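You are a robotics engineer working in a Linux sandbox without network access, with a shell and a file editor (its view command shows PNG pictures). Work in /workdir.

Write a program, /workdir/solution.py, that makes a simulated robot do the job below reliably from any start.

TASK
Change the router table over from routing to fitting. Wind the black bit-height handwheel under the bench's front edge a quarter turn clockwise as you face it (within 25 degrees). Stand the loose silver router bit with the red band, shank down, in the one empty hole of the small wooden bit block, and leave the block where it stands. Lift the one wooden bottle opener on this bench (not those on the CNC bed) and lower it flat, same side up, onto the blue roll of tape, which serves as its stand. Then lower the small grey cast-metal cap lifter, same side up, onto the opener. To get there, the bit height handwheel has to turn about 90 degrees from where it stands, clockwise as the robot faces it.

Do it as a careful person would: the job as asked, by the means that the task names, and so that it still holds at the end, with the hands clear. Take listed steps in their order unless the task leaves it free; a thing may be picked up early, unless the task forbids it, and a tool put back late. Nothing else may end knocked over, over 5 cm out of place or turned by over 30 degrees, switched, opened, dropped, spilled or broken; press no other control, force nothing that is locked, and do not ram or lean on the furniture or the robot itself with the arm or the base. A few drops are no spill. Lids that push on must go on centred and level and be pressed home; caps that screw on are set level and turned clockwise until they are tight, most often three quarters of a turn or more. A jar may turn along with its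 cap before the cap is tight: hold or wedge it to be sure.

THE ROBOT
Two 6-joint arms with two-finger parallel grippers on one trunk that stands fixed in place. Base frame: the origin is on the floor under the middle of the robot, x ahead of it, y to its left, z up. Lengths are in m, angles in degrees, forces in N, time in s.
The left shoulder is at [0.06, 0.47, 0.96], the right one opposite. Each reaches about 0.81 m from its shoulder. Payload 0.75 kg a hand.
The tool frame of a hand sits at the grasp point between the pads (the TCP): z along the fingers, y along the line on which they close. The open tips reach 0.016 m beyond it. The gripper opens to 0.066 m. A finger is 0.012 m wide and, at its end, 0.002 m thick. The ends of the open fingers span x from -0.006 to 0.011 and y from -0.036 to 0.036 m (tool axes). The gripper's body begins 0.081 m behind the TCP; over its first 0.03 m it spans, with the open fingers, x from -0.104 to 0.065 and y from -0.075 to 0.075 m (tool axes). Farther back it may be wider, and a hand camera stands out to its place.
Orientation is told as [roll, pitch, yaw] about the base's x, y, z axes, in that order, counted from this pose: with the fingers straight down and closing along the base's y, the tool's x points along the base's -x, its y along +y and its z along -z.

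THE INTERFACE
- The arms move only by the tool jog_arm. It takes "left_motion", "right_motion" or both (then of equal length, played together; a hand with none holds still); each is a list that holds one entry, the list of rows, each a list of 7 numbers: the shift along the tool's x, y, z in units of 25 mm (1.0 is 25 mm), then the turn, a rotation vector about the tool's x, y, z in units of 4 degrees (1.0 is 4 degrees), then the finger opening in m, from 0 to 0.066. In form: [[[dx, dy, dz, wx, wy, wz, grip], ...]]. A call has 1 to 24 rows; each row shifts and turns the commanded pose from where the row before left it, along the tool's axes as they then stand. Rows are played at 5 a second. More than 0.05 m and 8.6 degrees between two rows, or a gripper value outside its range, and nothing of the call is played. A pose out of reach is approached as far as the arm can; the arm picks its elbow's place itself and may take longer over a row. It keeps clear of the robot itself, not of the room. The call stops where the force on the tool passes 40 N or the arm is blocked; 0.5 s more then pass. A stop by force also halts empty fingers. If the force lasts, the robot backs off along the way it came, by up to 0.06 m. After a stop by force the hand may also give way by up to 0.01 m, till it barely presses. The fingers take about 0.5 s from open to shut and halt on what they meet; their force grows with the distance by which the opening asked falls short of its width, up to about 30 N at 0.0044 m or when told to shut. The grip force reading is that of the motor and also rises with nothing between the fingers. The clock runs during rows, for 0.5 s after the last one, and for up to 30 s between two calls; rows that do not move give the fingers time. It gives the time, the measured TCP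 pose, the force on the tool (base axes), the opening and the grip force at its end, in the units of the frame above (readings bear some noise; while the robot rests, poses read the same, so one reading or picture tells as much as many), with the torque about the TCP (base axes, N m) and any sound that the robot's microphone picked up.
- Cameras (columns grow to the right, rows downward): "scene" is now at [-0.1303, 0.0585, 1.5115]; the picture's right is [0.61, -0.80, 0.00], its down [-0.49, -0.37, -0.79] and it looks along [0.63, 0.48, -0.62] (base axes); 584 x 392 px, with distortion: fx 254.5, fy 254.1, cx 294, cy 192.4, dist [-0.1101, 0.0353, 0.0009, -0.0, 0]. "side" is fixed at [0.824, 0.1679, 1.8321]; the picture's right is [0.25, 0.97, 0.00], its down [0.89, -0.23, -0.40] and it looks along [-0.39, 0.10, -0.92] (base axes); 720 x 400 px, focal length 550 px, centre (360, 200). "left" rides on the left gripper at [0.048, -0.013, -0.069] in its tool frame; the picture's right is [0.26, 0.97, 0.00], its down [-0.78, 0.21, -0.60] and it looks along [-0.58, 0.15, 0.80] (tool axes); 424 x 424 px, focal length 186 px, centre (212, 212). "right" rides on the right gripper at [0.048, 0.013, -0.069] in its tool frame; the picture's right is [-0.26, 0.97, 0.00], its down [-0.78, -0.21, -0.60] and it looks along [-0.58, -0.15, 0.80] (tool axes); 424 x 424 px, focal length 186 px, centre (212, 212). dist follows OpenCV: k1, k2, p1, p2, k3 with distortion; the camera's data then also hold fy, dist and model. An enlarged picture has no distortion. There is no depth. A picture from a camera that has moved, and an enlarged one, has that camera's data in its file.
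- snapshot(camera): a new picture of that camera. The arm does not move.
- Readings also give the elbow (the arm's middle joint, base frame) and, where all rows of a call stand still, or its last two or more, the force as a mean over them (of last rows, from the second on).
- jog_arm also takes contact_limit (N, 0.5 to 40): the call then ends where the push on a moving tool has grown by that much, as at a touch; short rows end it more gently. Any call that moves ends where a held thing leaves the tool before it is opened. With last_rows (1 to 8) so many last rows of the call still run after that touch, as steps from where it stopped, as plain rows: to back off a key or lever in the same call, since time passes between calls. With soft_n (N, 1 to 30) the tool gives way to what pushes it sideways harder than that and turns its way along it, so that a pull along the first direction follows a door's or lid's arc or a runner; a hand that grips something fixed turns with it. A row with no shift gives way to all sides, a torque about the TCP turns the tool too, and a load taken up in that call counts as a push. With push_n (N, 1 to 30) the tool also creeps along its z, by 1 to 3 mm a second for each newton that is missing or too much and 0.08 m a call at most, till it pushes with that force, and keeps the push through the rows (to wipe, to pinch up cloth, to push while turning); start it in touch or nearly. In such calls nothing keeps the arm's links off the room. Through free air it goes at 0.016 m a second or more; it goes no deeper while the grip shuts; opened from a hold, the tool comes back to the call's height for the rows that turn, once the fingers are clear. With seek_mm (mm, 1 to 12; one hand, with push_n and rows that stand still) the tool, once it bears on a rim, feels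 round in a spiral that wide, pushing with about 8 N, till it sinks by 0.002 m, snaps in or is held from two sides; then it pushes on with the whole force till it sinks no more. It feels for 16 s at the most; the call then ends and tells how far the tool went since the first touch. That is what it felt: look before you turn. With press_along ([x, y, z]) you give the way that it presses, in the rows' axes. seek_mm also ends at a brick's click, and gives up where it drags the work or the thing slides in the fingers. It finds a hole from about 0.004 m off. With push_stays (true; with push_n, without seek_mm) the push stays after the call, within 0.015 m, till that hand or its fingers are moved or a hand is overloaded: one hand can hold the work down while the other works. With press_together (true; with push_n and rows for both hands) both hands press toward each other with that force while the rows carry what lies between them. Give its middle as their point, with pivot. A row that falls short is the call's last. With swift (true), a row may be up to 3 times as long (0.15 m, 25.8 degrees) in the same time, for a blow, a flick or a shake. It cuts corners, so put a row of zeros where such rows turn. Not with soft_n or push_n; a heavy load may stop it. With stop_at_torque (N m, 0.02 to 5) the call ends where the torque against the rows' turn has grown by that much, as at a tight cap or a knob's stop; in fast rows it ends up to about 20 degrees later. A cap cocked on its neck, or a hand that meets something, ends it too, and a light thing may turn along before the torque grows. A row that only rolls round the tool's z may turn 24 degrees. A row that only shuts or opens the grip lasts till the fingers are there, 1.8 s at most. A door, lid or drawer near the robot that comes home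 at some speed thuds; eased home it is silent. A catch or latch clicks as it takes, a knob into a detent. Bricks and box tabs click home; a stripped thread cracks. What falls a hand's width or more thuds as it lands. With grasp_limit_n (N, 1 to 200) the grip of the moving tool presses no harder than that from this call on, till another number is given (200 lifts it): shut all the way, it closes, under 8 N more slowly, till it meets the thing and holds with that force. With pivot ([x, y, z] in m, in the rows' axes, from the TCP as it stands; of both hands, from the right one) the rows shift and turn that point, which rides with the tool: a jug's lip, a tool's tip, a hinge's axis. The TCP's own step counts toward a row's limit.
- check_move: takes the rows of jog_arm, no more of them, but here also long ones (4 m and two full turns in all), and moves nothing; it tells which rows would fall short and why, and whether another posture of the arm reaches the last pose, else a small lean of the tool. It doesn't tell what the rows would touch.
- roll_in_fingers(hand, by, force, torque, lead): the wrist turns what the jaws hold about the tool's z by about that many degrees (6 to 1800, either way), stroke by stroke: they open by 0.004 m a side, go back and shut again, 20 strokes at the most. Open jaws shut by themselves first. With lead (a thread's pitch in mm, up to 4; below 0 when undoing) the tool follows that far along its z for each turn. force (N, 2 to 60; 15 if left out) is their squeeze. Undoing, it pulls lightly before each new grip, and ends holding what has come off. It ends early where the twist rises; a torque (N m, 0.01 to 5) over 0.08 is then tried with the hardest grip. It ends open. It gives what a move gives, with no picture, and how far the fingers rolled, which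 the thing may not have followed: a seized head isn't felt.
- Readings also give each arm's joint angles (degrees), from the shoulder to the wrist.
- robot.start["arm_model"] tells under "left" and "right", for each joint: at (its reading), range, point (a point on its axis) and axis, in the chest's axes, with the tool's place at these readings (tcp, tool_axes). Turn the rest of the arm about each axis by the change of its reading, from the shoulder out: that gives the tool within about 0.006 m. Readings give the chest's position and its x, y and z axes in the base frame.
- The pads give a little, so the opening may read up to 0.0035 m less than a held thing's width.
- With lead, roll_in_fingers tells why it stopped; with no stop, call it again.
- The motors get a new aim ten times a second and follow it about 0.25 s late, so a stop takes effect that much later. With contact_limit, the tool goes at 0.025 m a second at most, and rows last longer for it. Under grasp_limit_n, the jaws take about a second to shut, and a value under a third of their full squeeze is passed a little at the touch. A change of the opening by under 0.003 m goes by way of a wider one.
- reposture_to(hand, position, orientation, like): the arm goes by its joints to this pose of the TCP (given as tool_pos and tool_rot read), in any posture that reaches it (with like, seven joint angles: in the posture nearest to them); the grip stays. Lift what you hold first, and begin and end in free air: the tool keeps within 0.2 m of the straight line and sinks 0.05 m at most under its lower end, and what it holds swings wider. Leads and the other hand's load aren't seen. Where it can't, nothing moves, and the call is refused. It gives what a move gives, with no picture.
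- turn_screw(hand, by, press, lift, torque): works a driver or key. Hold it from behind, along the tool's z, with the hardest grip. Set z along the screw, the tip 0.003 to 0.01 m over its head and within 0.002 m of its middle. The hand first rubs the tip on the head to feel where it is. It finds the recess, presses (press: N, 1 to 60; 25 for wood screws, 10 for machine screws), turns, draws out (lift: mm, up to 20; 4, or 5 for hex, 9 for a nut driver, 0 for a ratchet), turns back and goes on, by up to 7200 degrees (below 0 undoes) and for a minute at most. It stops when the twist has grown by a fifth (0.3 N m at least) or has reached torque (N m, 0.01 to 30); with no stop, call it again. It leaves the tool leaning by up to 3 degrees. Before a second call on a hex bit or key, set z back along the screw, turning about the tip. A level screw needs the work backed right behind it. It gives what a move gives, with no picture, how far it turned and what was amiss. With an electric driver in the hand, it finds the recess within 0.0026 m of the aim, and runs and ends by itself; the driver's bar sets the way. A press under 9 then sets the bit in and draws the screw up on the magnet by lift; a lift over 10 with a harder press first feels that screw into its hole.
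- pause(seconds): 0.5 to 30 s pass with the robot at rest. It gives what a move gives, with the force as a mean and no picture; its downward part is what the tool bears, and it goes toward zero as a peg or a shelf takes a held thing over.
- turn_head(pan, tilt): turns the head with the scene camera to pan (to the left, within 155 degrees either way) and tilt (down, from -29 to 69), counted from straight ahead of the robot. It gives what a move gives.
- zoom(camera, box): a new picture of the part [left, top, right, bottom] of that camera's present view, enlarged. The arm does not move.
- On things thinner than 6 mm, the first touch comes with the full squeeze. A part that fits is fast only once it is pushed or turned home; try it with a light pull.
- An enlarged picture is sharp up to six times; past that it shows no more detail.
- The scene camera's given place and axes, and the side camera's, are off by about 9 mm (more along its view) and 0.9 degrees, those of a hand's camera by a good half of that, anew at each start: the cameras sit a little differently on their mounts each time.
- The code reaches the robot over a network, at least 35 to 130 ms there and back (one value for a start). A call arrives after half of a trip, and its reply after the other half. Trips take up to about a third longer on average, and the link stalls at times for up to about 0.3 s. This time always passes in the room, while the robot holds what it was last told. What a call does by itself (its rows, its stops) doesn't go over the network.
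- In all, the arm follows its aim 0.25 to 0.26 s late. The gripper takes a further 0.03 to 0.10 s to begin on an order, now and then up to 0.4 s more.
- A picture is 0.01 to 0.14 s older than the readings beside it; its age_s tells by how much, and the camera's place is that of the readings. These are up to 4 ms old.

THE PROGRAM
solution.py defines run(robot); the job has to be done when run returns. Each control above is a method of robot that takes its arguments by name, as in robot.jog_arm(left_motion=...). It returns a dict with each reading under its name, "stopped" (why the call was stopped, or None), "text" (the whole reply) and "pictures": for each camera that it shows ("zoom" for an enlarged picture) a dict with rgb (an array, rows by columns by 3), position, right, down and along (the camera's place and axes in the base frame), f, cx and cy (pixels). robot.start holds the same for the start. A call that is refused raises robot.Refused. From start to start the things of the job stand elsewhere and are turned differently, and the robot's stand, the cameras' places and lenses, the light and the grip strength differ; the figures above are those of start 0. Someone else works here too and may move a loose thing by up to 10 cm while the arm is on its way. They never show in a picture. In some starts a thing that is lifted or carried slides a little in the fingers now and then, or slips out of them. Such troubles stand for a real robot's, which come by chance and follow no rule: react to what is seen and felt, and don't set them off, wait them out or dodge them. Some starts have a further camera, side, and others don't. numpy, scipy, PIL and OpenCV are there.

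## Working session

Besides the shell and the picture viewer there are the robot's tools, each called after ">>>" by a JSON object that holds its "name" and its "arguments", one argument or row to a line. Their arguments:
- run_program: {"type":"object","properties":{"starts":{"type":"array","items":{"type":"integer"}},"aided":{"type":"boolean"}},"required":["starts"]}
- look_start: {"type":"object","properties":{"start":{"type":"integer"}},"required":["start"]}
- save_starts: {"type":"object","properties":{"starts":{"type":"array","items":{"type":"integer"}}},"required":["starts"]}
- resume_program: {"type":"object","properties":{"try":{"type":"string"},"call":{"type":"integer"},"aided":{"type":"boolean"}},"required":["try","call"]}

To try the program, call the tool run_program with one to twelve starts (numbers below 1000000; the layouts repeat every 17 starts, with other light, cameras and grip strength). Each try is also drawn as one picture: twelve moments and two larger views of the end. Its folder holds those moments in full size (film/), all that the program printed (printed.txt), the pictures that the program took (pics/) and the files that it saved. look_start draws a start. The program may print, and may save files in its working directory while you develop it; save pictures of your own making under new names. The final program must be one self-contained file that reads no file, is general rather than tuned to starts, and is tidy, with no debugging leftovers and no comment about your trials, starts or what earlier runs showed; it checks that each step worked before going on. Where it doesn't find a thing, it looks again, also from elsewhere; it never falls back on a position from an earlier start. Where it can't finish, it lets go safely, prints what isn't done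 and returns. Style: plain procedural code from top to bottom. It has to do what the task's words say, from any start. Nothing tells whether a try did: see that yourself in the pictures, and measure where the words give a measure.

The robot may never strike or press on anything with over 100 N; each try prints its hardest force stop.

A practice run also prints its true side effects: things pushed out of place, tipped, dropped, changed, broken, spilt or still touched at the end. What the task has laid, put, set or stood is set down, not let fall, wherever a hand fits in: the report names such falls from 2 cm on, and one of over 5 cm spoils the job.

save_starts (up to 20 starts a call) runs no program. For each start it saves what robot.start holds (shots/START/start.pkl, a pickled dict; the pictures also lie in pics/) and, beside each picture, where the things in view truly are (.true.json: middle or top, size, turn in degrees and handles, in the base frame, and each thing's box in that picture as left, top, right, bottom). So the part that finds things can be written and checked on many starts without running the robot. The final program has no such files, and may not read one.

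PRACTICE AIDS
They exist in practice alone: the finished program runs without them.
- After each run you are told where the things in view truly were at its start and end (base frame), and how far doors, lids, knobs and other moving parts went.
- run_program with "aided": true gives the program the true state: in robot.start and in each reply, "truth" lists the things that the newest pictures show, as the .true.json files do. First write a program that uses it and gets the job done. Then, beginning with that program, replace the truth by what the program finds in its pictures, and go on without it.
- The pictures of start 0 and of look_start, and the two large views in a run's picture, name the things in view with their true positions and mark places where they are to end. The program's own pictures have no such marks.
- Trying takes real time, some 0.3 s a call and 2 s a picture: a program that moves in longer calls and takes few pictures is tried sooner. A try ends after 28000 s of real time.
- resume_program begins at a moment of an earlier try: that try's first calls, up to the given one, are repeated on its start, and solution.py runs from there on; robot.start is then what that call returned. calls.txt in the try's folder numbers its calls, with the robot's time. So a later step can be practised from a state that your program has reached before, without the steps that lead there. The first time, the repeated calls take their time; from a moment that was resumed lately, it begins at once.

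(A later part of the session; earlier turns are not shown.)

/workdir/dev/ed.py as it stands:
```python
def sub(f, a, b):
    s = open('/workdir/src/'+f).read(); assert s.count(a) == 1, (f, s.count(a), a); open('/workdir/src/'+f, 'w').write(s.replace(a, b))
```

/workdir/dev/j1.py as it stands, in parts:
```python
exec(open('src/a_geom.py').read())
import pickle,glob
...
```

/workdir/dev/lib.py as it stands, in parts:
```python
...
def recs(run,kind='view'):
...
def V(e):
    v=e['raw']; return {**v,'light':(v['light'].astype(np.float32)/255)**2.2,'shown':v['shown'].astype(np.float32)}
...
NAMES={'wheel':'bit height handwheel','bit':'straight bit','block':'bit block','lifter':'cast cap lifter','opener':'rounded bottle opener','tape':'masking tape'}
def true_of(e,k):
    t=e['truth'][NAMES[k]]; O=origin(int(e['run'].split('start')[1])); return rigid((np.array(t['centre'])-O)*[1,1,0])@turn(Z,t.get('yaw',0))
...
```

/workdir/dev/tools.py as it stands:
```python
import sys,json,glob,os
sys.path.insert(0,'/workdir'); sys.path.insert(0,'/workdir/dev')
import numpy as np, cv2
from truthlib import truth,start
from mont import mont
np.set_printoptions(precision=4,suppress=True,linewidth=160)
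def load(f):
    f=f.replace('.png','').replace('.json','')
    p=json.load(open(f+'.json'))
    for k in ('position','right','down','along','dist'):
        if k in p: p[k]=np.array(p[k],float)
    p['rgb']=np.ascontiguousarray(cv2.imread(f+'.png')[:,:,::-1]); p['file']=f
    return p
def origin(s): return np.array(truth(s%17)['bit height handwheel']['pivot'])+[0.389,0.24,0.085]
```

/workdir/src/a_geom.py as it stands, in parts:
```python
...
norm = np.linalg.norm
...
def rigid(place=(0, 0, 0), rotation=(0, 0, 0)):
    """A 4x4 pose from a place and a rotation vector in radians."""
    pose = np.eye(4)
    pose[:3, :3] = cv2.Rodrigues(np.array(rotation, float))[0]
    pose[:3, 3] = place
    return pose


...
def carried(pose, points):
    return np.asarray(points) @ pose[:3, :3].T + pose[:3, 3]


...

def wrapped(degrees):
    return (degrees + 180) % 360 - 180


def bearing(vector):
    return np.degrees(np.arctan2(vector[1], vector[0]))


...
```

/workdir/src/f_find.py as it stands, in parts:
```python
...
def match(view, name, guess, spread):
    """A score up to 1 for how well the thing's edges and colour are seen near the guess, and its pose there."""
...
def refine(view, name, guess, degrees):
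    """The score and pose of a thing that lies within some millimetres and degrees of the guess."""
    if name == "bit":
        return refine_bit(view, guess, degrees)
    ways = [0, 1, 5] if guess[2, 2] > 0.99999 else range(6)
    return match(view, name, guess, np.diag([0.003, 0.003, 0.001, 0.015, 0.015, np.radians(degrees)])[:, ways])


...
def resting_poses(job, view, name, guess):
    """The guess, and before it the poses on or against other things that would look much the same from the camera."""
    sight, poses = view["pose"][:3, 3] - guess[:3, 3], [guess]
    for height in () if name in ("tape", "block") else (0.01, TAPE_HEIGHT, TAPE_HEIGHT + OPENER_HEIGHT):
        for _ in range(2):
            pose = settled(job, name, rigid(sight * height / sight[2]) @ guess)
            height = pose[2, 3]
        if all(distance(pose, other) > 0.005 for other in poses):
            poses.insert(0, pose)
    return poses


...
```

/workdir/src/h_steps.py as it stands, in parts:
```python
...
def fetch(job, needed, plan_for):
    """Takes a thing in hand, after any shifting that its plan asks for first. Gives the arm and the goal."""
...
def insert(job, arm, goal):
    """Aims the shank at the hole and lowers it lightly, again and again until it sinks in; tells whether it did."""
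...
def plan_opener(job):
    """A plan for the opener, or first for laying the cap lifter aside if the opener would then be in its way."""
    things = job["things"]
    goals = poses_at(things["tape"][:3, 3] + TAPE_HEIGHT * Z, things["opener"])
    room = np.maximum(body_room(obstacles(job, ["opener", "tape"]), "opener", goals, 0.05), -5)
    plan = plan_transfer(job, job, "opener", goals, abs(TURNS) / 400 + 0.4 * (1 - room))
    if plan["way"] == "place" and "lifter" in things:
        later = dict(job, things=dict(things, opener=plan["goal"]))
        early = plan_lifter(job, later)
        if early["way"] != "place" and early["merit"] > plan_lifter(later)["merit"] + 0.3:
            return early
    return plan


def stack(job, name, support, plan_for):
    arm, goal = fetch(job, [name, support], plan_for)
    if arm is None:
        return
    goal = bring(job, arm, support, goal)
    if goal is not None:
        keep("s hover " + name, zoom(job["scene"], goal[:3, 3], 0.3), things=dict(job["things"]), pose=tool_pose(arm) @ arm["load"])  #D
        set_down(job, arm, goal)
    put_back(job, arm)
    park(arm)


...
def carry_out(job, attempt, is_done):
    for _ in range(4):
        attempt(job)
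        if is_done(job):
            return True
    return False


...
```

View /workdir/v/a.png

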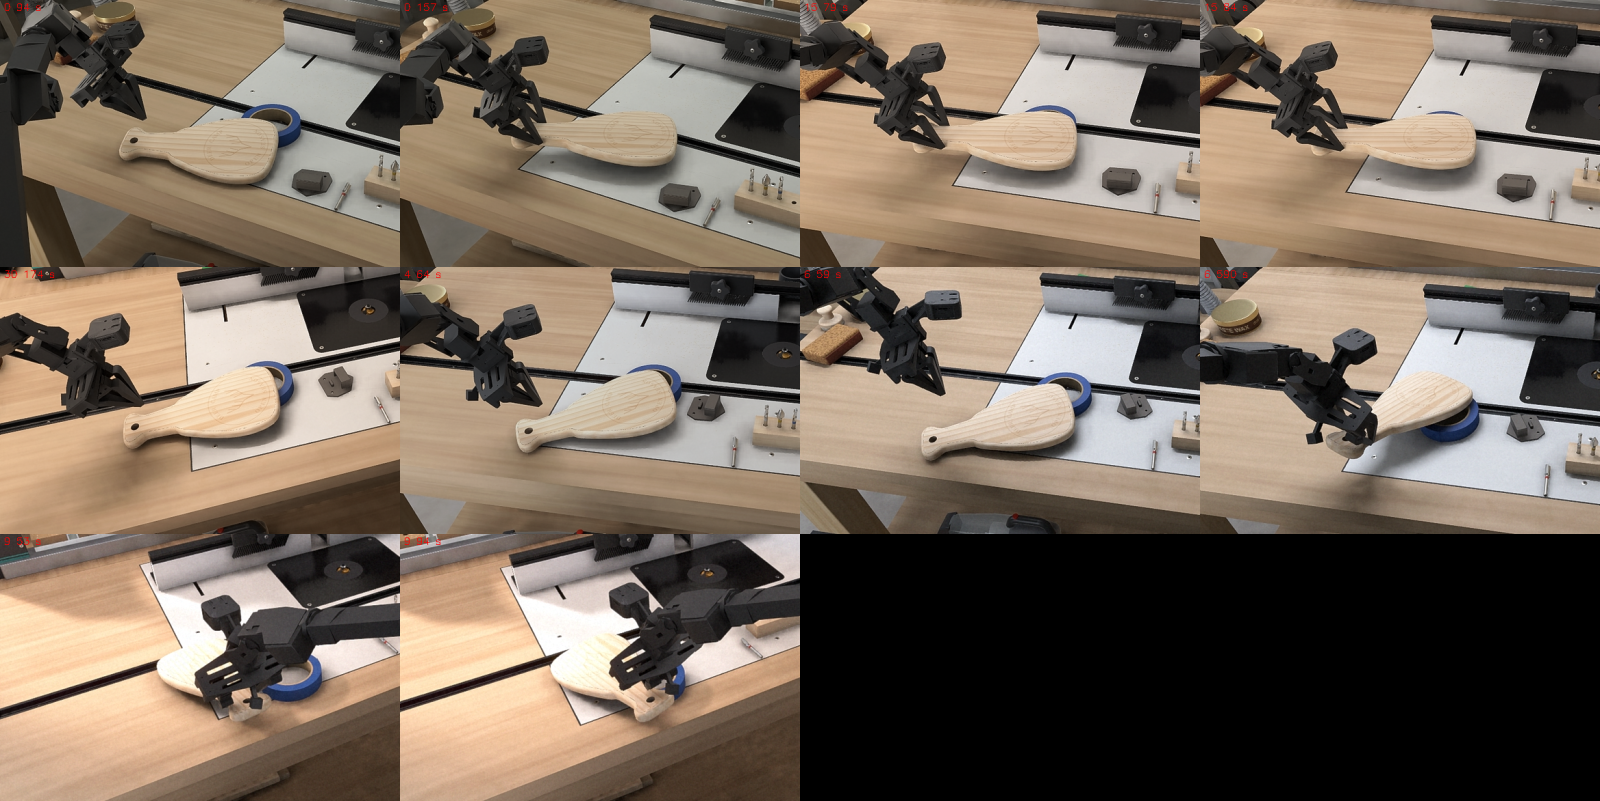

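```bash
cd /workdir; awk '$1>=76 && $1<=160' runs/034_start4/log.txt | grep -E "opener|look|cand" | grep -v things| cut -c1-150; echo; awk '$1>=66 && $1<=116' runs/034_start6/log.txt | grep -E "opener|look|cand" | grep -v things| cut -c1-150; echo; awk '$1>=575' runs/034_start6/log.txt | grep -E "opener|look|cand|sag|LOOS|move" | grep -v things| cut -c1-150;
```

```text
  79  104.9   candidate 0.455 [-0.285  0.305] -65
  80  104.9   match opener 0.49 1.0 [ 0.6709 -0.0867 -0.3451] [-0.9796 -0.5294  0.188 ]
  80  104.9   match opener 0.42 1.0 [ 3.7642  1.3185 -0.4489] [ 0.2154  0.3787 -3.6388]
  80  104.9   match opener 0.49 1.0 [1.7091 0.7655 0.    ] [0.     0.     1.3928]
  84  104.9   candidate 0.455 [-0.2825  0.3075] -70
  85  104.9   match opener 0.58 1.0 [ 3.481  -0.2311 -1.2931] [-0.6419  0.1712  2.1767]
  85  104.9   match opener 0.51 1.0 [3.0701 1.5009 0.235 ] [ 0.8022 -1.1134 -0.4323]
  85  104.9   match opener 0.48 1.0 [-6.0312 -1.4651  0.    ] [ 0.      0.     -3.8042]
  87  104.9   match opener 0.61 1.0 [ 0.856   0.9032 -1.0399] [-1.0733 -0.6004 -1.4678]
  92  104.9   candidate 0.269 [-0.165  0.24 ] 0
  97  104.9   candidate 0.263 [-0.165  0.24 ] 0
 102  121.0   look left 467 0.9267 [-0.0222 -0.5187  0.0054] [ 0.1934 -0.0034  0.0721]
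 105  127.2   look left 101 0.9688 [ 1.3347  0.0957 -0.1044] [ 0.1009 -0.0474  0.0287]
 114  146.7   look right 84 1.0 [7.509  4.1839 1.6641] [-0.5045 -2.1545  3.0491]
 117  151.8   look right 171 0.8333 [ 1.1504  0.326  -0.1382] [-0.0301 -0.116  -0.0672]
 120  158.6   look right 417 0.8394 [ 3.4933 -0.4967  0.0459] [-0.1003 -0.134   0.1686]
 123  164.9   look right 109 1.0 [ 0.919   0.3048 -0.1324] [ 0.0672 -0.1918 -0.0144]
 125  164.9   match opener 0.64 1.0 [ 0.3411  0.2204 -0.3426] [ 0.0181 -0.1246 -0.021 ]
 130  164.9   match opener 0.63 1.0 [ 0.3166  0.1459 -0.206 ] [0.0044 0.0916 0.0621]
 133  164.9 PLAN opener place -0.0345 left (0, -32, -4, 0) [-0.1648  0.2408  0.025 ] 10 [1.   0.65 1.  ]
 140  186.1   look left 135 0.75 [-0.5159  0.3852  0.3271] [-0.176  -0.0211  0.0256]
 141  186.1   match opener 0.35 1.0 [ 3.525  -1.6077  2.6321] [-1.4904  0.5242  3.2661]
 149  193.9   candidate 0.455 [-0.285  0.305] -65
 150  193.9   match opener 0.52 1.0 [-0.3391 -0.9967 -0.3333] [-0.8721 -0.1154  1.5045]
 150  193.9   match opener 0.4 1.0 [ 3.3687  0.4467 -0.104 ] [ 0.7297  0.5602 -3.1531]
 150  193.9   match opener 0.5 1.0 [1.8323 0.2114 0.    ] [0.     0.     1.1568]
 154  193.9   candidate 0.455 [-0.2825  0.3075] -70
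 155  193.9   match opener 0.59 1.0 [ 3.6515 -0.0624 -1.5194] [-0.7749  0.0696  1.9863]
 155  193.9   match opener 0.47 1.0 [2.714  1.3462 0.0673] [ 0.4489  0.0432 -0.9651]
 155  193.9   match opener 0.46 1.0 [-5.9919 -1.5338  0.    ] [ 0.      0.     -3.7474]
 157  193.9   match opener 0.62 1.0 [ 0.9828  0.732  -0.9863] [-0.428  -0.3566 -0.6791]
 160  193.9 PLAN opener place -0.0826 left (0, -32, -4, 0) [-0.1649  0.2408  0.025 ] 11 [1.   0.84 1.  ]

  70  101.0   match opener 0.25 1.0 [0.4156 2.9393 0.    ] [ 0.      0.     -4.0028]
  75  101.0   candidate 0.513 [-0.3125  0.3475] -65
  76  101.0   match opener 0.57 1.0 [ 2.0833 -1.3537 -0.8271] [-0.3368 -1.442  -0.7993]
  76  101.0   match opener 0.54 1.0 [11.0901  4.8001  0.3877] [-0.5004 -0.1996 -1.0066]
  76  101.0   match opener 0.55 1.0 [ 2.5759 -2.0481  0.    ] [ 0.      0.     -0.8242]
  78  101.0   match opener 0.55 1.0 [ 0.7769  0.4717 -0.7516] [-0.2389 -0.3685 -0.2362]
  81  101.0 PLAN opener place 0.3063 left (0, -28, -4, 0) [-0.184   0.2644  0.025 ] 4 [0.81 0.82 1.  ]
  86  115.2   look left 245 0.8235 [-0.3868 -0.3941 -0.3151] [ 0.0325 -0.0814  0.0969]
  87  115.2   match opener 0.32 1.0 [ 1.8849  5.8317 -0.3525] [-0.6548 -0.8523  0.1647]
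  95  122.9   candidate 0.514 [-0.3125  0.3475] -65
  96  122.9   match opener 0.54 1.0 [ 1.9422 -1.4672 -0.8725] [-0.2813 -1.614  -0.5393]
  96  122.9   match opener 0.55 1.0 [10.9023  4.8609  0.3204] [-0.4396 -0.4908 -0.6455]
  96  122.9   match opener 0.56 1.0 [ 2.5663 -2.1516  0.    ] [ 0.      0.     -0.8183]
  98  122.9   match opener 0.57 1.0 [0.065  0.0518 0.    ] [ 0.      0.     -0.0045]
 101  122.9 PLAN opener place 0.1168 left (0, -32, 0, 0) [-0.1841  0.2644  0.025 ] 4 [0.9  0.79 1.  ]
 106  136.2   look left 182 0.7834 [-0.3038 -0.0329  0.2345] [0.0025 0.0194 0.038 ]
 107  136.2   match opener 0.25 1.0 [1.683  4.1211 0.    ] [0.     0.     2.4313]
 115  143.7   candidate 0.515 [-0.3125  0.3475] -65
 116  143.7   match opener 0.56 1.0 [ 1.8638 -1.0799 -0.6524] [-0.7439 -1.6    -1.0781]
 116  143.7   match opener 0.57 1.0 [10.6292  4.933   0.5323] [-0.7944  0.1276 -1.2166]
 116  143.7   match opener 0.55 1.0 [ 2.5027 -1.5101  0.    ] [ 0.      0.     -0.8209]

 575  627.5 gripped opener 0.0501 28.7
 576  629.9   move left [-0.3412  0.4432  0.0527] miss [-0.84    0.8974 -5.0123] [0.0388 0.0288 0.1481]
 578  631.0   match opener 0.89 1.0 [-1.8497  1.9825 -1.0129] [-1.2636  1.6712 -0.6915]
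 578  631.0 lifted opener 0.0499 6.4944
 581  634.9   look left 68 0.5085 [-0.3265 -0.0206 -0.1501] [ 0.0446  0.061  -0.1791]
 581  634.9   match opener 0.91 1.0 [-0.006  -0.103  -0.3513] [ 0.1752 -0.0127 -0.0593]
 581  634.9   sag 0.0008 0.0091 0.0499 [-0.2243  0.2417  0.0387]
 584  638.6   look left 56 0.8696 [-0.0129 -0.3792  0.1632] [-0.1091 -0.038   0.0266]
 584  638.6   match opener 0.89 1.0 [-0.002   0.0676 -0.0778] [-0.1063  0.1766  0.0682]
 584  638.6   sag 0.0009 0.0099 0.0499 [-0.1924  0.2528  0.0375]
 587  642.3   match opener 0.93 1.0 [ 0.009  0.075 -0.107] [-0.0196  0.0812  0.0408]
 587  642.3   sag 0.0013 0.0101 0.0499 [-0.1637  0.2654  0.0354]
 588  644.9 LOOSEN True
 592  647.9   match opener 0.94 1.0 [-2.169   1.0333 -7.8809] [0.5895 3.949  0.31  ]
 592  647.9   sag 0.0187 0.0214 0.0506 [-0.1279  0.2847  0.0259]
 595  652.0   match opener 0.91 1.0 [-1.7958  0.5448 -7.0808] [ 2.1763  3.7062 -0.3005]
 595  652.0   sag 0.0188 0.0355 0.0506 [-0.1132  0.2912  0.0249]
 597  653.4   look left 49 0.875 [ 0.4326 -0.0617 -0.0845] [-0.007   0.0493 -0.0187]
 597  653.4   match opener 0.91 1.0 [-0.1122 -0.0282  0.0503] [-0.0118  0.0055 -0.0177]
 598  657.3   move left [-0.3189  0.36    0.0398] miss [ 0.9599  0.4794 -1.9997] [0.0388 0.0288 0.1481]
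 599  659.5   move left [-0.3189  0.36    0.0298] miss [2.5084 1.5572 3.0681] [0.0388 0.0288 0.1481]
 601  664.2   move left [-0.3169  0.362   0.0584] miss [-0.8848  1.2848 -4.0392] [0.0388 0.0288 0.1481]
 605  670.4   match opener 0.98 1.0 [2.1334 0.6411 1.4306] [ 3.2452 -0.2624  1.1608]
```

```bash
cd /workdir; cat > dev/t_p.py <<'EOF'
from lib import *
import lib,time
if not os.path.exists('/tmp/prop.pkl'):
    S=[];seen=set()
    for run in ['033_start4']+[os.path.basename(d) for d in sorted(glob.glob('/workdir/runs/034*'))]:
        for e in recs(run):
            if e['tag'] in('seek opener','confirm opener') and e['truth'][NAMES['opener']]['centre'][2]>0.842:
                k=(run,e['tag'],e['raw']['camera'],*np.round(e['truth'][NAMES['opener']]['centre'],2))
                if k not in seen: seen.add(k); S.append(e)
    pickle.dump(S,open('/tmp/prop.pkl','wb'))
S=pickle.load(open('/tmp/prop.pkl','rb'))
def ref(v,g,deg,sz,st,n=1):
    for _ in range(n):
        s,g=match(v,'opener',g,np.diag([.003,.003,sz,st,st,np.radians(deg)]))
    return s,g
for e in S:
    O=origin(int(e['run'].split('start')[1])); t=e['truth'][NAMES['opener']]; c=np.array(t['centre'])-O*[1,1,0]-[0,0,.83]
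    job=dict(things={k:true_of(e,k) for k in('tape','lifter')},base=rigid((-.82,0,-.83)))
    v=V(e)
    if e['tag']=='seek opener':
        P=resting_poses(job,v,'opener',e['guess']); print(e['run'],e['call'],c,t['yaw'],[np.degrees(p[2,:2]).round() for p in P], 'flat %.2f'%refine(v,'opener',P[-1],5)[0])
        for sz,st,n in((.001,.015,1),(.002,.04,1),(.003,.06,1),(.002,.04,2),(.001,.05,2)):
            R=[ref(v,p,5,sz,st,n) for p in P[:-1]]
            if not R: continue
            s,pose=max(R,key=lambda r:r[0])
            print('    ',sz,st,n,np.round([r[0] for r in R],2),((carried(pose,.0095*Z)-c)*1e3).round(1),np.degrees(pose[2,:2]).round(1),round(bearing(pose[:2,0])))
    elif e['raw']['camera']!='scene':
        for sz,st in((.001,.015),(.002,.03),(.002,.04)):
            s,q=ref(v,pose,3,sz,st); print('  hand',sz,st,round(s,2),((carried(q,.0095*Z)-c)*1e3).round(1),np.degrees(q[2,:2]).round(1),round(bearing(q[:2,0])))
EOF
OMP_NUM_THREADS=1 python3 dev/t_p.py
```

```text
033_start4 83 [-0.297  0.325  0.02 ] -80.0 [array([ 2., 11.]), array([ 2., 10.]), array([0., 0.])] flat 0.54
     0.001 0.015 1 [0.93 0.93] [ 0.3  0.3 -0.7] [ 2.1 10.8] -80
     0.002 0.04 1 [0.94 0.93] [ 1.8  1.  -2.2] [ 1.9 11.1] -80
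     0.003 0.06 1 [0.93 0.93] [ 2.2  1.1 -2.6] [ 1.8 11.2] -80
     0.002 0.04 2 [0.93 0.93] [ 1.6  0.8 -1.9] [ 1.9 11.1] -80
     0.001 0.05 2 [0.93 0.93] [ 1.3  0.7 -1.7] [ 1.9 11. ] -80
  hand 0.001 0.015 0.91 [-0.6  0.9  1.2] [ 1.5 10.4] -80
  hand 0.002 0.03 0.91 [-0.6  0.9  1.3] [ 1.5 10.4] -80
  hand 0.002 0.04 0.91 [-0.6  0.9  1.3] [ 1.5 10.4] -80
034_start0 109 [-0.308  0.34   0.022] -73.0 [array([ 2., 11.]), array([ 2., 11.]), array([0., 0.])] flat 0.64
     0.001 0.015 1 [0.96 0.65] [ 0.1 -0.5 -0.9] [ 2.5 12.2] -73
     0.002 0.04 1 [0.96 0.68] [ 0.1 -0.6 -0.9] [ 2.5 12.2] -73
     0.003 0.06 1 [0.96 0.67] [-0.  -0.6 -0.8] [ 2.5 12.2] -73
     0.002 0.04 2 [0.96 0.96] [ 0.2 -0.5 -1. ] [ 2.5 12.3] -73
     0.001 0.05 2 [0.96 0.96] [ 0.3 -0.4 -1.1] [ 2.5 12.3] -73
  hand 0.001 0.015 0.93 [-1.4  0.9  0.9] [ 1.9 11.9] -73
  hand 0.002 0.03 0.93 [-1.4  0.9  0.9] [ 1.9 11.9] -73
  hand 0.002 0.04 0.93 [-1.4  0.9  0.9] [ 1.9 11.9] -73
034_start30 191 [-0.23   0.381  0.026] -91.0 [array([ 5., 10.]), array([ 5., 12.]), array([0., 0.])] flat 0.62
     0.001 0.015 1 [0.92 0.91] [-0.1  0.  -1. ] [5.7 6.7] -91
     0.002 0.04 1 [0.91 0.91] [-0.   0.1 -1.1] [5.7 6.6] -91
     0.003 0.06 1 [0.91 0.91] [ 0.1  0.1 -1.2] [5.7 6.6] -91
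     0.002 0.04 2 [0.94 0.94] [ 1.2  0.3 -2.4] [5.5 6.8] -91
     0.001 0.05 2 [0.91 0.92] [ 0.   0.1 -1.1] [5.7 6.5] -91
  hand 0.001 0.015 0.95 [-0.3  0.9  1. ] [5.1 6.1] -91
  hand 0.002 0.03 0.95 [-0.3  1.   1. ] [5.1 6.1] -91
  hand 0.002 0.04 0.95 [-0.3  1.   1. ] [5.1 6.1] -91
034_start30 253 [-0.233  0.366  0.027] -87.0 [array([6., 8.]), array([0., 0.])] flat 0.61
     0.001 0.015 1 [0.94] [ 0.7  0.1 -1.1] [5.9 7.8] -87
     0.002 0.04 1 [0.95] [ 1.   0.1 -1.4] [5.9 7.9] -87
     0.003 0.06 1 [0.95] [ 1.1  0.1 -1.5] [5.8 7.9] -87
     0.002 0.04 2 [0.94] [ 2.5  0.2 -3. ] [5.6 8.2] -87
     0.001 0.05 2 [0.95] [ 1.7  0.2 -2.1] [5.7 8. ] -87
034_start4 80 [-0.27   0.314  0.025] -62.0 [array([ 3., 13.]), array([ 2., 12.]), array([0., 0.])] flat 0.49
     0.001 0.015 1 [0.48 0.41] [-17.9  -9.9  -1.8] [ 3.9 13.2] -65
     0.002 0.04 1 [0.54 0.41] [-17.6  -8.5  -0.9] [ 6.  15.1] -66
     0.003 0.06 1 [0.52 0.41] [-17.6  -8.1  -0.8] [ 6.7 15. ] -68
     0.002 0.04 2 [0.62 0.49] [-13.6  -6.8  -2.1] [ 6.7 24.8] -65
     0.001 0.05 2 [0.61 0.47] [-13.3  -6.8  -2.4] [ 6.5 25. ] -65
  hand 0.001 0.015 0.28 [-11.5  -8.9  -2.3] [ 6.7 25.4] -64
  hand 0.002 0.03 0.3 [-10.2  -7.7  -4.1] [ 8.2 23.8] -64
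  hand 0.002 0.04 0.31 [-10.9  -7.9  -4.3] [ 7.9 24.9] -64
034_start6 76 [-0.297  0.354  0.024] -65.0 [array([ 3., 13.]), array([ 2., 12.]), array([0., 0.])] flat 0.55
     0.001 0.015 1 [0.57 0.54] [-15.8  -8.3  -2.3] [ 3.6 14.3] -66
     0.002 0.04 1 [0.59 0.52] [-18.5  -8.4   3.7] [ 7.7 21.4] -68
     0.003 0.06 1 [0.58 0.54] [-19.3  -8.9   4.6] [ 7.8 21.5] -68
     0.002 0.04 2 [0.59 0.55] [-18.9  -8.2   4. ] [ 8.1 21.7] -68
     0.001 0.05 2 [0.54 0.53] [-13.8  -7.8  -0.5] [ 5.  25.3] -66
  hand 0.001 0.015 0.36 [-12.5 -10.5  -2. ] [ 4.6 25.7] -68
  hand 0.002 0.03 0.36 [-13.2  -7.7  -3.4] [ 4.1 28.1] -67
  hand 0.002 0.04 0.35 [-12.8 -10.   -2.5] [ 3.6 27.8] -68
034_start6 562 [-0.297  0.354  0.024] -65.0 [array([5., 7.]), array([0., 0.])] flat 0.44
     0.001 0.015 1 [0.98] [0.3 0.8 2.2] [3.9 6. ] -65
     0.002 0.04 1 [0.96] [0.4 1.1 2.8] [3.7 6. ] -65
     0.003 0.06 1 [0.96] [0.4 1.1 2.9] [3.7 6. ] -65
     0.002 0.04 2 [0.96] [0.4 1.1 2.9] [3.7 6. ] -65
     0.001 0.05 2 [0.97] [0.4 1.  2.7] [3.7 5.9] -65
034_start9 107 [-0.3    0.324  0.034] 33.0 [array([-10.,  -4.]), array([0., 0.])] flat 0.36
     0.001 0.015 1 [0.37] [ 9.8 -5.3  3.4] [-11.2  -5. ] 42
     0.002 0.04 1 [0.36] [ 7.8 -4.7  6.6] [-11.2  -7.3] 41
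     0.003 0.06 1 [0.4] [ 5.  -4.   8.7] [-11.2  -7.1] 41
     0.002 0.04 2 [0.41] [ 8.1 -7.5  5.7] [-10.5  -3. ] 38
     0.001 0.05 2 [0.41] [12.6 -8.4  4. ] [-11.1  -2.9] 39
034_start9 130 [-0.3    0.324  0.034] 33.0 [array([0., 0.]), array([0., 0.]), array([0., 0.])] flat 0.16
     0.001 0.015 1 [0.24 0.19] [  91.4 -404.4  -21.6] [-0.2 -1.2] 92
     0.002 0.04 1 [0.22 0.2 ] [  91.1 -400.3  -20.3] [-0.4 -1.1] 92
     0.003 0.06 1 [0.21 0.2 ] [  91.1 -399.2  -19.8] [-0.4 -1.2] 92
     0.002 0.04 2 [0.21 0.18] [  91.3 -400.6  -19.8] [-0.7 -1.2] 92
     0.001 0.05 2 [0.22 0.18] [  91.5 -403.   -21.5] [-0.1 -1. ] 92
034_start9 151 [-0.3    0.324  0.034] 33.0 [array([-9., -7.]), array([-8., -8.]), array([0., 0.])] flat 0.40
     0.001 0.015 1 [0.41 0.44] [-2.8  3.4  0. ] [-7.5 -7.1] 29
     0.002 0.04 1 [0.32 0.44] [ 2.7 10.   1.2] [-9.5 -9.3] 30
     0.003 0.06 1 [0.36 0.45] [ 2.6 10.2  1. ] [-9.5 -9.3] 30
     0.002 0.04 2 [0.99 0.53] [ 0.5 -3.9  3.7] [-8.1 -7.9] 34
     0.001 0.05 2 [0.99 0.49] [ 0.5 -3.2  3.1] [-8.1 -7.8] 34
  hand 0.001 0.015 0.87 [-1.1 -1.3  1.7] [-8.1 -7.8] 33
  hand 0.002 0.03 0.88 [-1.1 -1.3  1.7] [-8.1 -7.8] 33
  hand 0.002 0.04 0.88 [-1.1 -1.3  1.7] [-8.1 -7.8] 33
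```

```bash
cd /workdir; python3 - <<'EOF'
s=open('dev/t_p.py').read()
s=s.replace("def ref(v,g,deg,sz,st,n=1):","def ref(v,g,deg,sz,st,n=1,sx=.003):").replace("np.diag([.003,.003,","np.diag([sx,sx,")
s=s.replace("for sz,st,n in((.001,.015,1),(.002,.04,1),(.003,.06,1),(.002,.04,2),(.001,.05,2)):","for sz,st,n,sx in((.001,.04,1,.008),(.001,.05,1,.012),(.001,.04,2,.008),(.001,.05,2,.012),(.001,.03,2,.01)):").replace("ref(v,p,5,sz,st,n)","ref(v,p,5,sz,st,n,sx)").replace("'    ',sz,st,n,","'    ',sz,st,n,sx,")
s=s.replace("for sz,st in((.001,.015),(.002,.03),(.002,.04)):","for sz,st,sx in((.001,.015,.003),(.001,.04,.008),(.001,.05,.012)):").replace("ref(v,pose,3,sz,st)","ref(v,pose,3,sz,st,1,sx)")
open('dev/t_p.py','w').write(s)
EOF
OMP_NUM_THREADS=1 python3 dev/t_p.py
```

```text
033_start4 83 [-0.297  0.325  0.02 ] -80.0 [array([ 2., 11.]), array([ 2., 10.]), array([0., 0.])] flat 0.54
     0.001 0.04 1 0.008 [0.93 0.93] [ 0.6  0.4 -0.9] [ 2.  10.9] -80
     0.001 0.05 1 0.012 [0.93 0.93] [ 0.6  0.4 -0.9] [ 2.1 10.9] -80
     0.001 0.04 2 0.008 [0.93 0.93] [ 1.4  0.8 -1.8] [ 1.9 11. ] -80
     0.001 0.05 2 0.012 [0.93 0.93] [ 1.5  0.8 -1.8] [ 1.9 11. ] -80
     0.001 0.03 2 0.01 [0.93 0.93] [ 1.4  0.8 -1.8] [ 1.9 11. ] -80
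  hand 0.001 0.015 0.91 [-0.6  0.9  1.2] [ 1.5 10.4] -80
  hand 0.001 0.04 0.91 [-0.6  0.9  1.2] [ 1.5 10.4] -80
  hand 0.001 0.05 0.91 [-0.6  0.9  1.2] [ 1.5 10.4] -80
034_start0 109 [-0.308  0.34   0.022] -73.0 [array([ 2., 11.]), array([ 2., 11.]), array([0., 0.])] flat 0.64
     0.001 0.04 1 0.008 [0.96 0.96] [ 0.4 -0.4 -1.2] [ 2.4 12.3] -73
     0.001 0.05 1 0.012 [0.96 0.96] [ 0.9  0.  -1.7] [ 2.4 12.4] -73
     0.001 0.04 2 0.008 [0.96 0.96] [ 0.4 -0.4 -1.2] [ 2.5 12.3] -73
     0.001 0.05 2 0.012 [0.96 0.96] [ 0.4 -0.3 -1.2] [ 2.4 12.3] -73
     0.001 0.03 2 0.01 [0.96 0.96] [ 0.4 -0.4 -1.2] [ 2.5 12.3] -73
  hand 0.001 0.015 0.93 [-1.4  0.9  0.9] [ 1.9 11.9] -73
  hand 0.001 0.04 0.93 [-1.4  0.9  0.9] [ 1.9 11.9] -73
  hand 0.001 0.05 0.93 [-1.4  0.9  0.9] [ 1.9 11.9] -73
034_start30 191 [-0.23   0.381  0.026] -91.0 [array([ 5., 10.]), array([ 5., 12.]), array([0., 0.])] flat 0.62
     0.001 0.04 1 0.008 [0.91 0.92] [-0.1  0.  -0.9] [5.7 6.6] -91
     0.001 0.05 1 0.012 [0.91 0.92] [-0.1  0.  -0.9] [5.7 6.6] -91
     0.001 0.04 2 0.008 [0.92 0.92] [ 0.5  0.2 -1.6] [5.6 6.6] -91
     0.001 0.05 2 0.012 [0.92 0.92] [ 0.7  0.2 -1.8] [5.6 6.7] -91
     0.001 0.03 2 0.01 [0.93 0.93] [ 0.7  0.2 -1.8] [5.6 6.7] -91
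  hand 0.001 0.015 0.95 [-0.3  0.9  0.9] [5.1 6.1] -91
  hand 0.001 0.04 0.95 [-0.3  0.9  0.9] [5.1 6.1] -91
  hand 0.001 0.05 0.95 [-0.3  0.9  0.9] [5.1 6.1] -91
034_start30 253 [-0.233  0.366  0.027] -87.0 [array([6., 8.]), array([0., 0.])] flat 0.61
     0.001 0.04 1 0.008 [0.96] [ 1.4  0.1 -1.8] [5.8 8. ] -87
     0.001 0.05 1 0.012 [0.95] [ 1.4  0.1 -1.8] [5.8 8. ] -87
     0.001 0.04 2 0.008 [0.95] [ 2.2  0.2 -2.6] [5.6 8.1] -87
     0.001 0.05 2 0.012 [0.95] [ 2.2  0.2 -2.7] [5.6 8.2] -87
     0.001 0.03 2 0.01 [0.95] [ 2.2  0.2 -2.6] [5.6 8.2] -87
034_start4 80 [-0.27   0.314  0.025] -62.0 [array([ 3., 13.]), array([ 2., 12.]), array([0., 0.])] flat 0.49
     0.001 0.04 1 0.008 [0.95 0.52] [ 2.1  0.  -1.9] [5.2 6.3] -62
     0.001 0.05 1 0.012 [0.94 0.94] [ 2.1  0.1 -1.9] [5.2 6.3] -62
     0.001 0.04 2 0.008 [0.95 0.53] [ 2.1  0.1 -1.9] [5.2 6.2] -62
     0.001 0.05 2 0.012 [0.95 0.95] [ 2.2  0.1 -1.9] [5.2 6.2] -62
     0.001 0.03 2 0.01 [0.95 0.94] [ 2.2  0.1 -2. ] [5.2 6.2] -62
  hand 0.001 0.015 0.94 [-0.8  0.5  1.3] [5.  5.6] -62
  hand 0.001 0.04 0.94 [-0.8  0.5  1.3] [5.  5.6] -62
  hand 0.001 0.05 0.94 [-0.8  0.5  1.3] [5.  5.6] -62
034_start6 76 [-0.297  0.354  0.024] -65.0 [array([ 3., 13.]), array([ 2., 12.]), array([0., 0.])] flat 0.55
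     0.001 0.04 1 0.008 [0.57 0.52] [-15.   -6.7  -0.4] [ 6.7 22.8] -67
     0.001 0.05 1 0.012 [0.9  0.55] [ 1.7  0.9 -2.4] [4.7 6.8] -65
     0.001 0.04 2 0.008 [0.56 0.91] [ 2.4  1.3 -3.2] [4.6 7. ] -65
     0.001 0.05 2 0.012 [0.92 0.57] [ 2.2  1.2 -2.9] [4.6 6.8] -65
     0.001 0.03 2 0.01 [0.57 0.56] [-14.3  -5.9  -1.3] [ 6.8 22.6] -67
  hand 0.001 0.015 0.36 [-13.1  -5.5  -3.7] [ 7.4 22.5] -68
  hand 0.001 0.04 0.42 [ 1.6 -2.  -0.6] [ 9.8 17.1] -67
  hand 0.001 0.05 0.48 [ 1.5 -2.1 -0. ] [ 9.4 16.7] -66
034_start6 562 [-0.297  0.354  0.024] -65.0 [array([5., 7.]), array([0., 0.])] flat 0.44
     0.001 0.04 1 0.008 [0.98] [0.3 0.7 2.2] [3.9 5.9] -65
     0.001 0.05 1 0.012 [0.98] [0.3 0.7 2.2] [3.9 5.9] -65
     0.001 0.04 2 0.008 [0.97] [0.4 1.  2.7] [3.7 5.9] -65
     0.001 0.05 2 0.012 [0.97] [0.4 1.  2.7] [3.7 5.9] -65
     0.001 0.03 2 0.01 [0.97] [0.4 1.  2.7] [3.7 5.9] -65
034_start9 107 [-0.3    0.324  0.034] 33.0 [array([-10.,  -4.]), array([0., 0.])] flat 0.36
     0.001 0.04 1 0.008 [0.85] [-2.6  0.8  2.7] [-7.8 -8.5] 33
     0.001 0.05 1 0.012 [0.86] [-2.6  0.7  2.7] [-7.8 -8.5] 33
     0.001 0.04 2 0.008 [0.87] [-3.5  1.   3.5] [-7.9 -8.3] 33
     0.001 0.05 2 0.012 [0.87] [-3.5  1.   3.4] [-7.9 -8.3] 33
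     0.001 0.03 2 0.01 [0.41] [  9.6 -10.    3.1] [-9.5 -2.5] 40
034_start9 130 [-0.3    0.324  0.034] 33.0 [array([0., 0.]), array([0., 0.]), array([0., 0.])] flat 0.16
     0.001 0.04 1 0.008 [0.23 0.2 ] [  92.3 -412.3  -22.9] [-0.5 -1.6] 92
     0.001 0.05 1 0.012 [0.27 0.19] [  88.2 -399.2  -24.5] [-10.1   5.2] 99
     0.001 0.04 2 0.008 [0.21 0.17] [  91.3 -430.9  -20.6] [-3.7 -0.6] 90
     0.001 0.05 2 0.012 [0.31 0.17] [  86.3 -411.5  -24.4] [-11.6   5.1] 101
     0.001 0.03 2 0.01 [0.22 0.18] [  91.9 -434.1  -21.4] [-3.8 -0.7] 90
034_start9 151 [-0.3    0.324  0.034] 33.0 [array([-9., -7.]), array([-8., -8.]), array([0., 0.])] flat 0.40
     0.001 0.04 1 0.008 [0.98 0.97] [ 0.5 -3.7  3.4] [-8.1 -7.9] 34
     0.001 0.05 1 0.012 [0.98 0.98] [ 0.5 -3.7  3.5] [-8.1 -7.9] 34
     0.001 0.04 2 0.008 [0.98 0.99] [ 0.5 -3.9  3.7] [-8.1 -7.9] 34
     0.001 0.05 2 0.012 [0.99 0.99] [ 0.5 -4.3  4. ] [-8.2 -7.9] 34
     0.001 0.03 2 0.01 [0.98 0.99] [ 0.5 -3.9  3.7] [-8.1 -7.9] 34
  hand 0.001 0.015 0.88 [-1.1 -1.3  1.8] [-8.1 -7.8] 33
  hand 0.001 0.04 0.88 [-1.1 -1.3  1.8] [-8.1 -7.8] 33
  hand 0.001 0.05 0.88 [-1.1 -1.3  1.8] [-8.1 -7.8] 33
```

```bash
cd /workdir; awk '($1>=105 && $1<=116) || ($1>=157 && $1<=171) || ($1>=237 && $1<=242)' runs/034_start30/log.txt | grep -v "look left" | cut -c1-170; grep -n "" runs/034_start30/calls.txt | sed -n '86,88p;114,116p;240,242p' | cut -c1-250; for r in 024_start30 022_start13 024_start22 021_start11 029_start2002; do echo $r; grep -E "gripped|lifted|left the tool.*TEXT|TEXT.*left the tool|match opener.*\] \[ ?-?[0-9]\.[0-9]" runs/$r/log.txt | cut -c1-120; done
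```

```text
 105  152.6 gripped opener 0.0501 32.5
 106  155.1   move left [-0.2052  0.5183  0.0463] miss [ 0.9001  1.1327 -0.5748] [0. 0. 0.]
 108  156.2   match opener 0.94 1.0 [ 4.6108  2.6518 -0.081 ] [ 0.4011 -0.2273 -0.2511]
 108  156.2 lifted opener 0.0499 1.0126
 111  160.0   match opener 0.92 1.0 [-0.289   0.079  -0.1962] [-0.0073 -0.0906 -0.1466]
 111  160.0   sag 0.0008 0.0051 0.0499 [-0.3593  0.3638  0.0081]
 114  163.7   match opener 0.91 1.0 [ 0.2697 -0.1163 -0.1189] [ 0.0949 -0.0438  0.1526]
 114  163.7   sag 0.0007 0.0053 0.0499 [-0.3439  0.341   0.0254]
 115  166.3 TEXT jog_arm ['stopped in row 9 (left hand): the held thing left the tool; the commanded pose is now the measured one']
 115  166.3 STOP [  16.6969   40.2897   65.496    32.8394   82.1828 -110.5365] 0.0116 ["left joints allow a turn about the tool's z of: [60.0, -280.0]", 'stopped in row 9
 157  219.7 gripped opener 0.0501 33.3
 158  222.1   move left [-0.2222  0.5228  0.0465] miss [ 0.2903  2.6521 -1.3059] [0. 0. 0.]
 160  223.2   match opener 0.9 1.0 [2.4449 4.4673 0.8594] [ 0.1474 -0.0522  0.1253]
 160  223.2 lifted opener 0.0499 0.7672
 163  226.8   match opener 0.87 1.0 [ 0.1172 -0.1329  0.0234] [-0.0487 -0.0479  0.0682]
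 163  226.8   sag 0.0004 0.0051 0.0499 [-0.3152  0.3278  0.0388]
 166  230.5   match opener 0.86 1.0 [-0.1565  0.0944 -0.1598] [ 0.1615  0.1868 -0.0718]
 166  230.5   sag 0.0008 0.0051 0.0499 [-0.2878  0.3008  0.0405]
 169  234.1   match opener 0.86 1.0 [ 0.0452 -0.015   0.0105] [-0.0469 -0.2208 -0.0112]
 169  234.1   sag 0.0004 0.0051 0.0499 [-0.2643  0.282   0.0405]
 170  236.8 LOOSEN False
 237  340.3 gripped opener 0.0503 32.4
 238  342.9   move left [-0.2289  0.4813  0.0536] miss [-0.4079  1.3754 -2.3011] [0. 0. 0.]
 240  344.0   match opener 0.92 1.0 [-0.7857  2.8207 -0.8682] [-0.7267  3.65   -0.9506]
 240  344.0 lifted opener 0.0503 6.0547
 241  347.2 TEXT jog_arm ['stopped in row 10 (left hand): the held thing left the tool; the commanded pose is now the measured one']
 241  347.2 STOP [ 23.6742  23.5204  94.7251  37.0103  46.502  -83.2452] 0.0111 ["left joints allow a turn about the tool's z of: [90.0, -250.0]", 'stopped in row 10 (lef
86:86 128.1 s jog_arm
87:87 131.0 s jog_arm
88:88 132.4 s jog_arm
114:114 163.8 s snapshot
115:115 166.3 s jog_arm
116:116 171.7 s jog_arm
240:240 344.1 s snapshot
241:241 347.2 s jog_arm
242:242 352.6 s jog_arm
024_start30
  52   92.5 gripped bit 0.0081 32.6
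  55   94.5 lifted bit 0.0081 0.3976
  77  130.4 gripped bit 0.0081 33.3
  80  132.4 lifted bit 0.0081 0.6277
 135  205.5 gripped opener 0.0492 32.7
 150  230.5 gripped opener 0.0499 32.9
 153  232.9   match opener 0.93 1.0 [ 4.1699  2.3639 -1.74  ] [ 0.5465 -1.0435  0.5377]
 153  232.9 lifted opener 0.0499 2.0147
 160  243.6   match opener 0.92 1.0 [-0.0252  0.1981 -0.8339] [0.1218 0.4377 0.0593]
 190  288.3 gripped lifter 0.0192 32.7
 193  290.4 lifted lifter 0.0192 1.3452
022_start13
  54   87.3 gripped bit 0.0083 26.4
  57   89.3 lifted bit 0.0083 0.4371
  78  123.9 gripped bit 0.0083 26.5
  81  126.0 lifted bit 0.0083 2.3379
 148  212.1 gripped opener 0.0495 26.9
 164  241.7 gripped opener 0.0498 27.1
 165  244.0 TEXT jog_arm ['stopped in row 9 (left hand): the held thing left the tool; the commanded pose is now the mea
 167  244.0   match opener 0.33 0.62 [-0.3364 -0.0909 -2.6049] [-1.0278  1.2436 -0.611 ]
 167  244.0 lifted opener 0.0 0.6805
 184  268.2 gripped opener 0.0498 26.3
 187  270.6   match opener 0.92 1.0 [ 1.5602  1.8034 -0.5623] [ 0.253  -0.1046  0.1766]
 187  270.6 lifted opener 0.0498 0.5177
 194  281.1   match opener 0.93 1.0 [-0.0689  0.1336 -0.462 ] [-0.004   0.2249  0.0593]
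 224  323.0 gripped lifter 0.0195 27.3
 227  325.0 lifted lifter 0.0195 1.775
024_start22
  53   90.7 gripped bit 0.0082 33.0
  56   92.7 lifted bit 0.0082 0.2195
  76  122.0 gripped bit 0.0082 33.1
  77  124.4 TEXT jog_arm ['stopped in row 7 (right hand): the held thing left the tool; the commanded pose is now the me
  79  124.4 lifted bit 0.0 0.4331
  95  143.6 gripped bit 0.0082 32.6
  98  145.8 lifted bit 0.0082 1.2819
 144  213.2 gripped opener 0.0499 32.8
 145  215.6 TEXT jog_arm ['stopped in row 9 (left hand): the held thing left the tool; the commanded pose is now the mea
 147  215.6   match opener 0.41 1.0 [-2.9444  5.4298 11.3255] [-4.9708  0.2609 -2.575 ]
 147  215.6 lifted opener 0.0 0.617
 162  234.6 gripped opener 0.0499 33.0
 165  237.0   match opener 0.95 1.0 [ 0.2404  3.79   -1.1855] [ 0.9899  0.1688 -0.2142]
 165  237.0 lifted opener 0.0499 1.4982
 171  241.6   match opener 0.75 1.0 [-0.4611 -0.238   2.1279] [-0.9215 -0.0204 -0.2149]
 198  278.7 gripped lifter 0.0194 33.2
 201  280.7 lifted lifter 0.0194 4.4458
021_start11
  76  119.8 gripped bit 0.008 28.5
  79  121.7 lifted bit 0.008 4.0804
 105  159.9 gripped bit 0.008 29.0
 108  161.8 lifted bit 0.008 1.8234
 145  213.4 gripped opener 0.05 28.6
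 146  215.8 TEXT jog_arm ['stopped in row 9 (left hand): the held thing left the tool; the commanded pose is now the mea
 148  215.8   match opener 0.34 1.0 [  3.8844  -5.0137 -15.1277] [-5.8985 -0.8984 -1.7196]
 148  215.8 lifted opener 0.0 0.4451
 187  272.0 gripped opener 0.05 28.6
 190  274.4   match opener 0.77 1.0 [-0.9958 -2.5249 -1.1166] [ 0.0026 -0.1807  0.5045]
 190  274.4 lifted opener 0.05 0.4716
 196  279.4   match opener 0.74 1.0 [-0.4657 -0.5073  0.2276] [-0.2605 -0.0345  0.119 ]
 224  312.9 gripped lifter 0.0192 29.0
 227  314.9 lifted lifter 0.0192 1.9179
029_start2002
  81  134.3 gripped bit 0.0082 28.1
  85  137.4 lifted bit 0.0082 4.5473
 115  182.7 gripped bit 0.0082 28.0
 119  186.1 lifted bit 0.0082 0.895
 178  256.1 gripped opener 0.0496 28.1
 201  296.5 gripped opener 0.0502 28.2
 205  300.1   match opener 0.97 1.0 [ 4.2024  0.8911 -8.5231] [ 1.1532 -3.3817  0.1174]
 205  300.1 lifted opener 0.0498 3.7768
 227  336.9 gripped opener 0.05 27.5
 231  340.5   match opener 0.94 1.0 [3.709  1.1556 0.1253] [ 0.0691 -0.1661  0.1394]
 231  340.5 lifted opener 0.05 0.5151
 241  362.9   match opener 0.94 1.0 [ 0.2041 -0.7171 -6.6205] [ 0.9342 -1.9055  0.4477]
 271  400.8 gripped opener 0.0496 28.0
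 295  438.3 gripped opener 0.05 27.8
 299  441.8   match opener 0.93 1.0 [4.4073 0.6779 0.2307] [ 0.1693 -0.0434  0.2884]
 299  441.8 lifted opener 0.05 0.4781
 300  445.3 TEXT jog_arm ['stopped in row 13 (left hand): the held thing left the tool; the commanded pose is now the me
 327  477.1 gripped opener 0.0502 27.4
 331  480.6   match opener 0.94 1.0 [3.7193 2.4911 0.5455] [ 0.2044 -0.0086  0.0054]
 331  480.6 lifted opener 0.0502 0.9079
 338  490.0   match opener 0.94 1.0 [-0.0797  0.7036 -6.1689] [1.5382 2.6107 0.346 ]
```

```bash
cd /workdir/dev; cat > /tmp/e.py <<'EOF'
from ed import sub
sub('f_find.py','''    ways = [0, 1, 5] if guess[2, 2] > 0.99999 else range(6)
    return match(view, name, guess, np.diag([0.003, 0.003, 0.001, 0.015, 0.015, np.radians(degrees)])[:, ways])
''','''    if is_tilted(guess):
        return match(view, name, guess, np.diag([0.012, 0.012, 0.001, 0.05, 0.05, np.radians(degrees)]))
    return match(view, name, guess, np.diag([0.003, 0.003, 0, 0, 0, np.radians(degrees)])[:, [0, 1, 5]])
''')
sub('a_geom.py','''def wrapped(''','''def is_tilted(pose):
    return norm(pose[2, :2]) > 0.002


def wrapped(''')
sub('f_find.py','''    """The guess, and before it the poses on or against other things that would look much the same from the camera."""''',
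'''    """The guess, and the poses on or against other things that would look much the same; the level ones first."""''')
sub('f_find.py','''            poses.insert(0, pose)
    return poses
''','''            poses.insert(0, pose)
    return sorted(poses, key=is_tilted)
''')
sub('h_steps.py','''    arm, goal = fetch(job, [name, support], plan_for)
''','''    things = job["things"]
    covered = name in things and support in things and things[name][2, 3] > things[support][2, 3] + 0.004
    arm, goal = fetch(job, [name] if covered else [name, support], plan_for)
''')
sub('h_steps.py','''    for _ in range(4):
        attempt(job)''','''    for _ in range(6):
        attempt(job)''')
EOF
python3 -c "exec(open('/tmp/e.py').read())"; cd ..; ./build.sh dev/e26.py
```

```text
1809 solution.py
```

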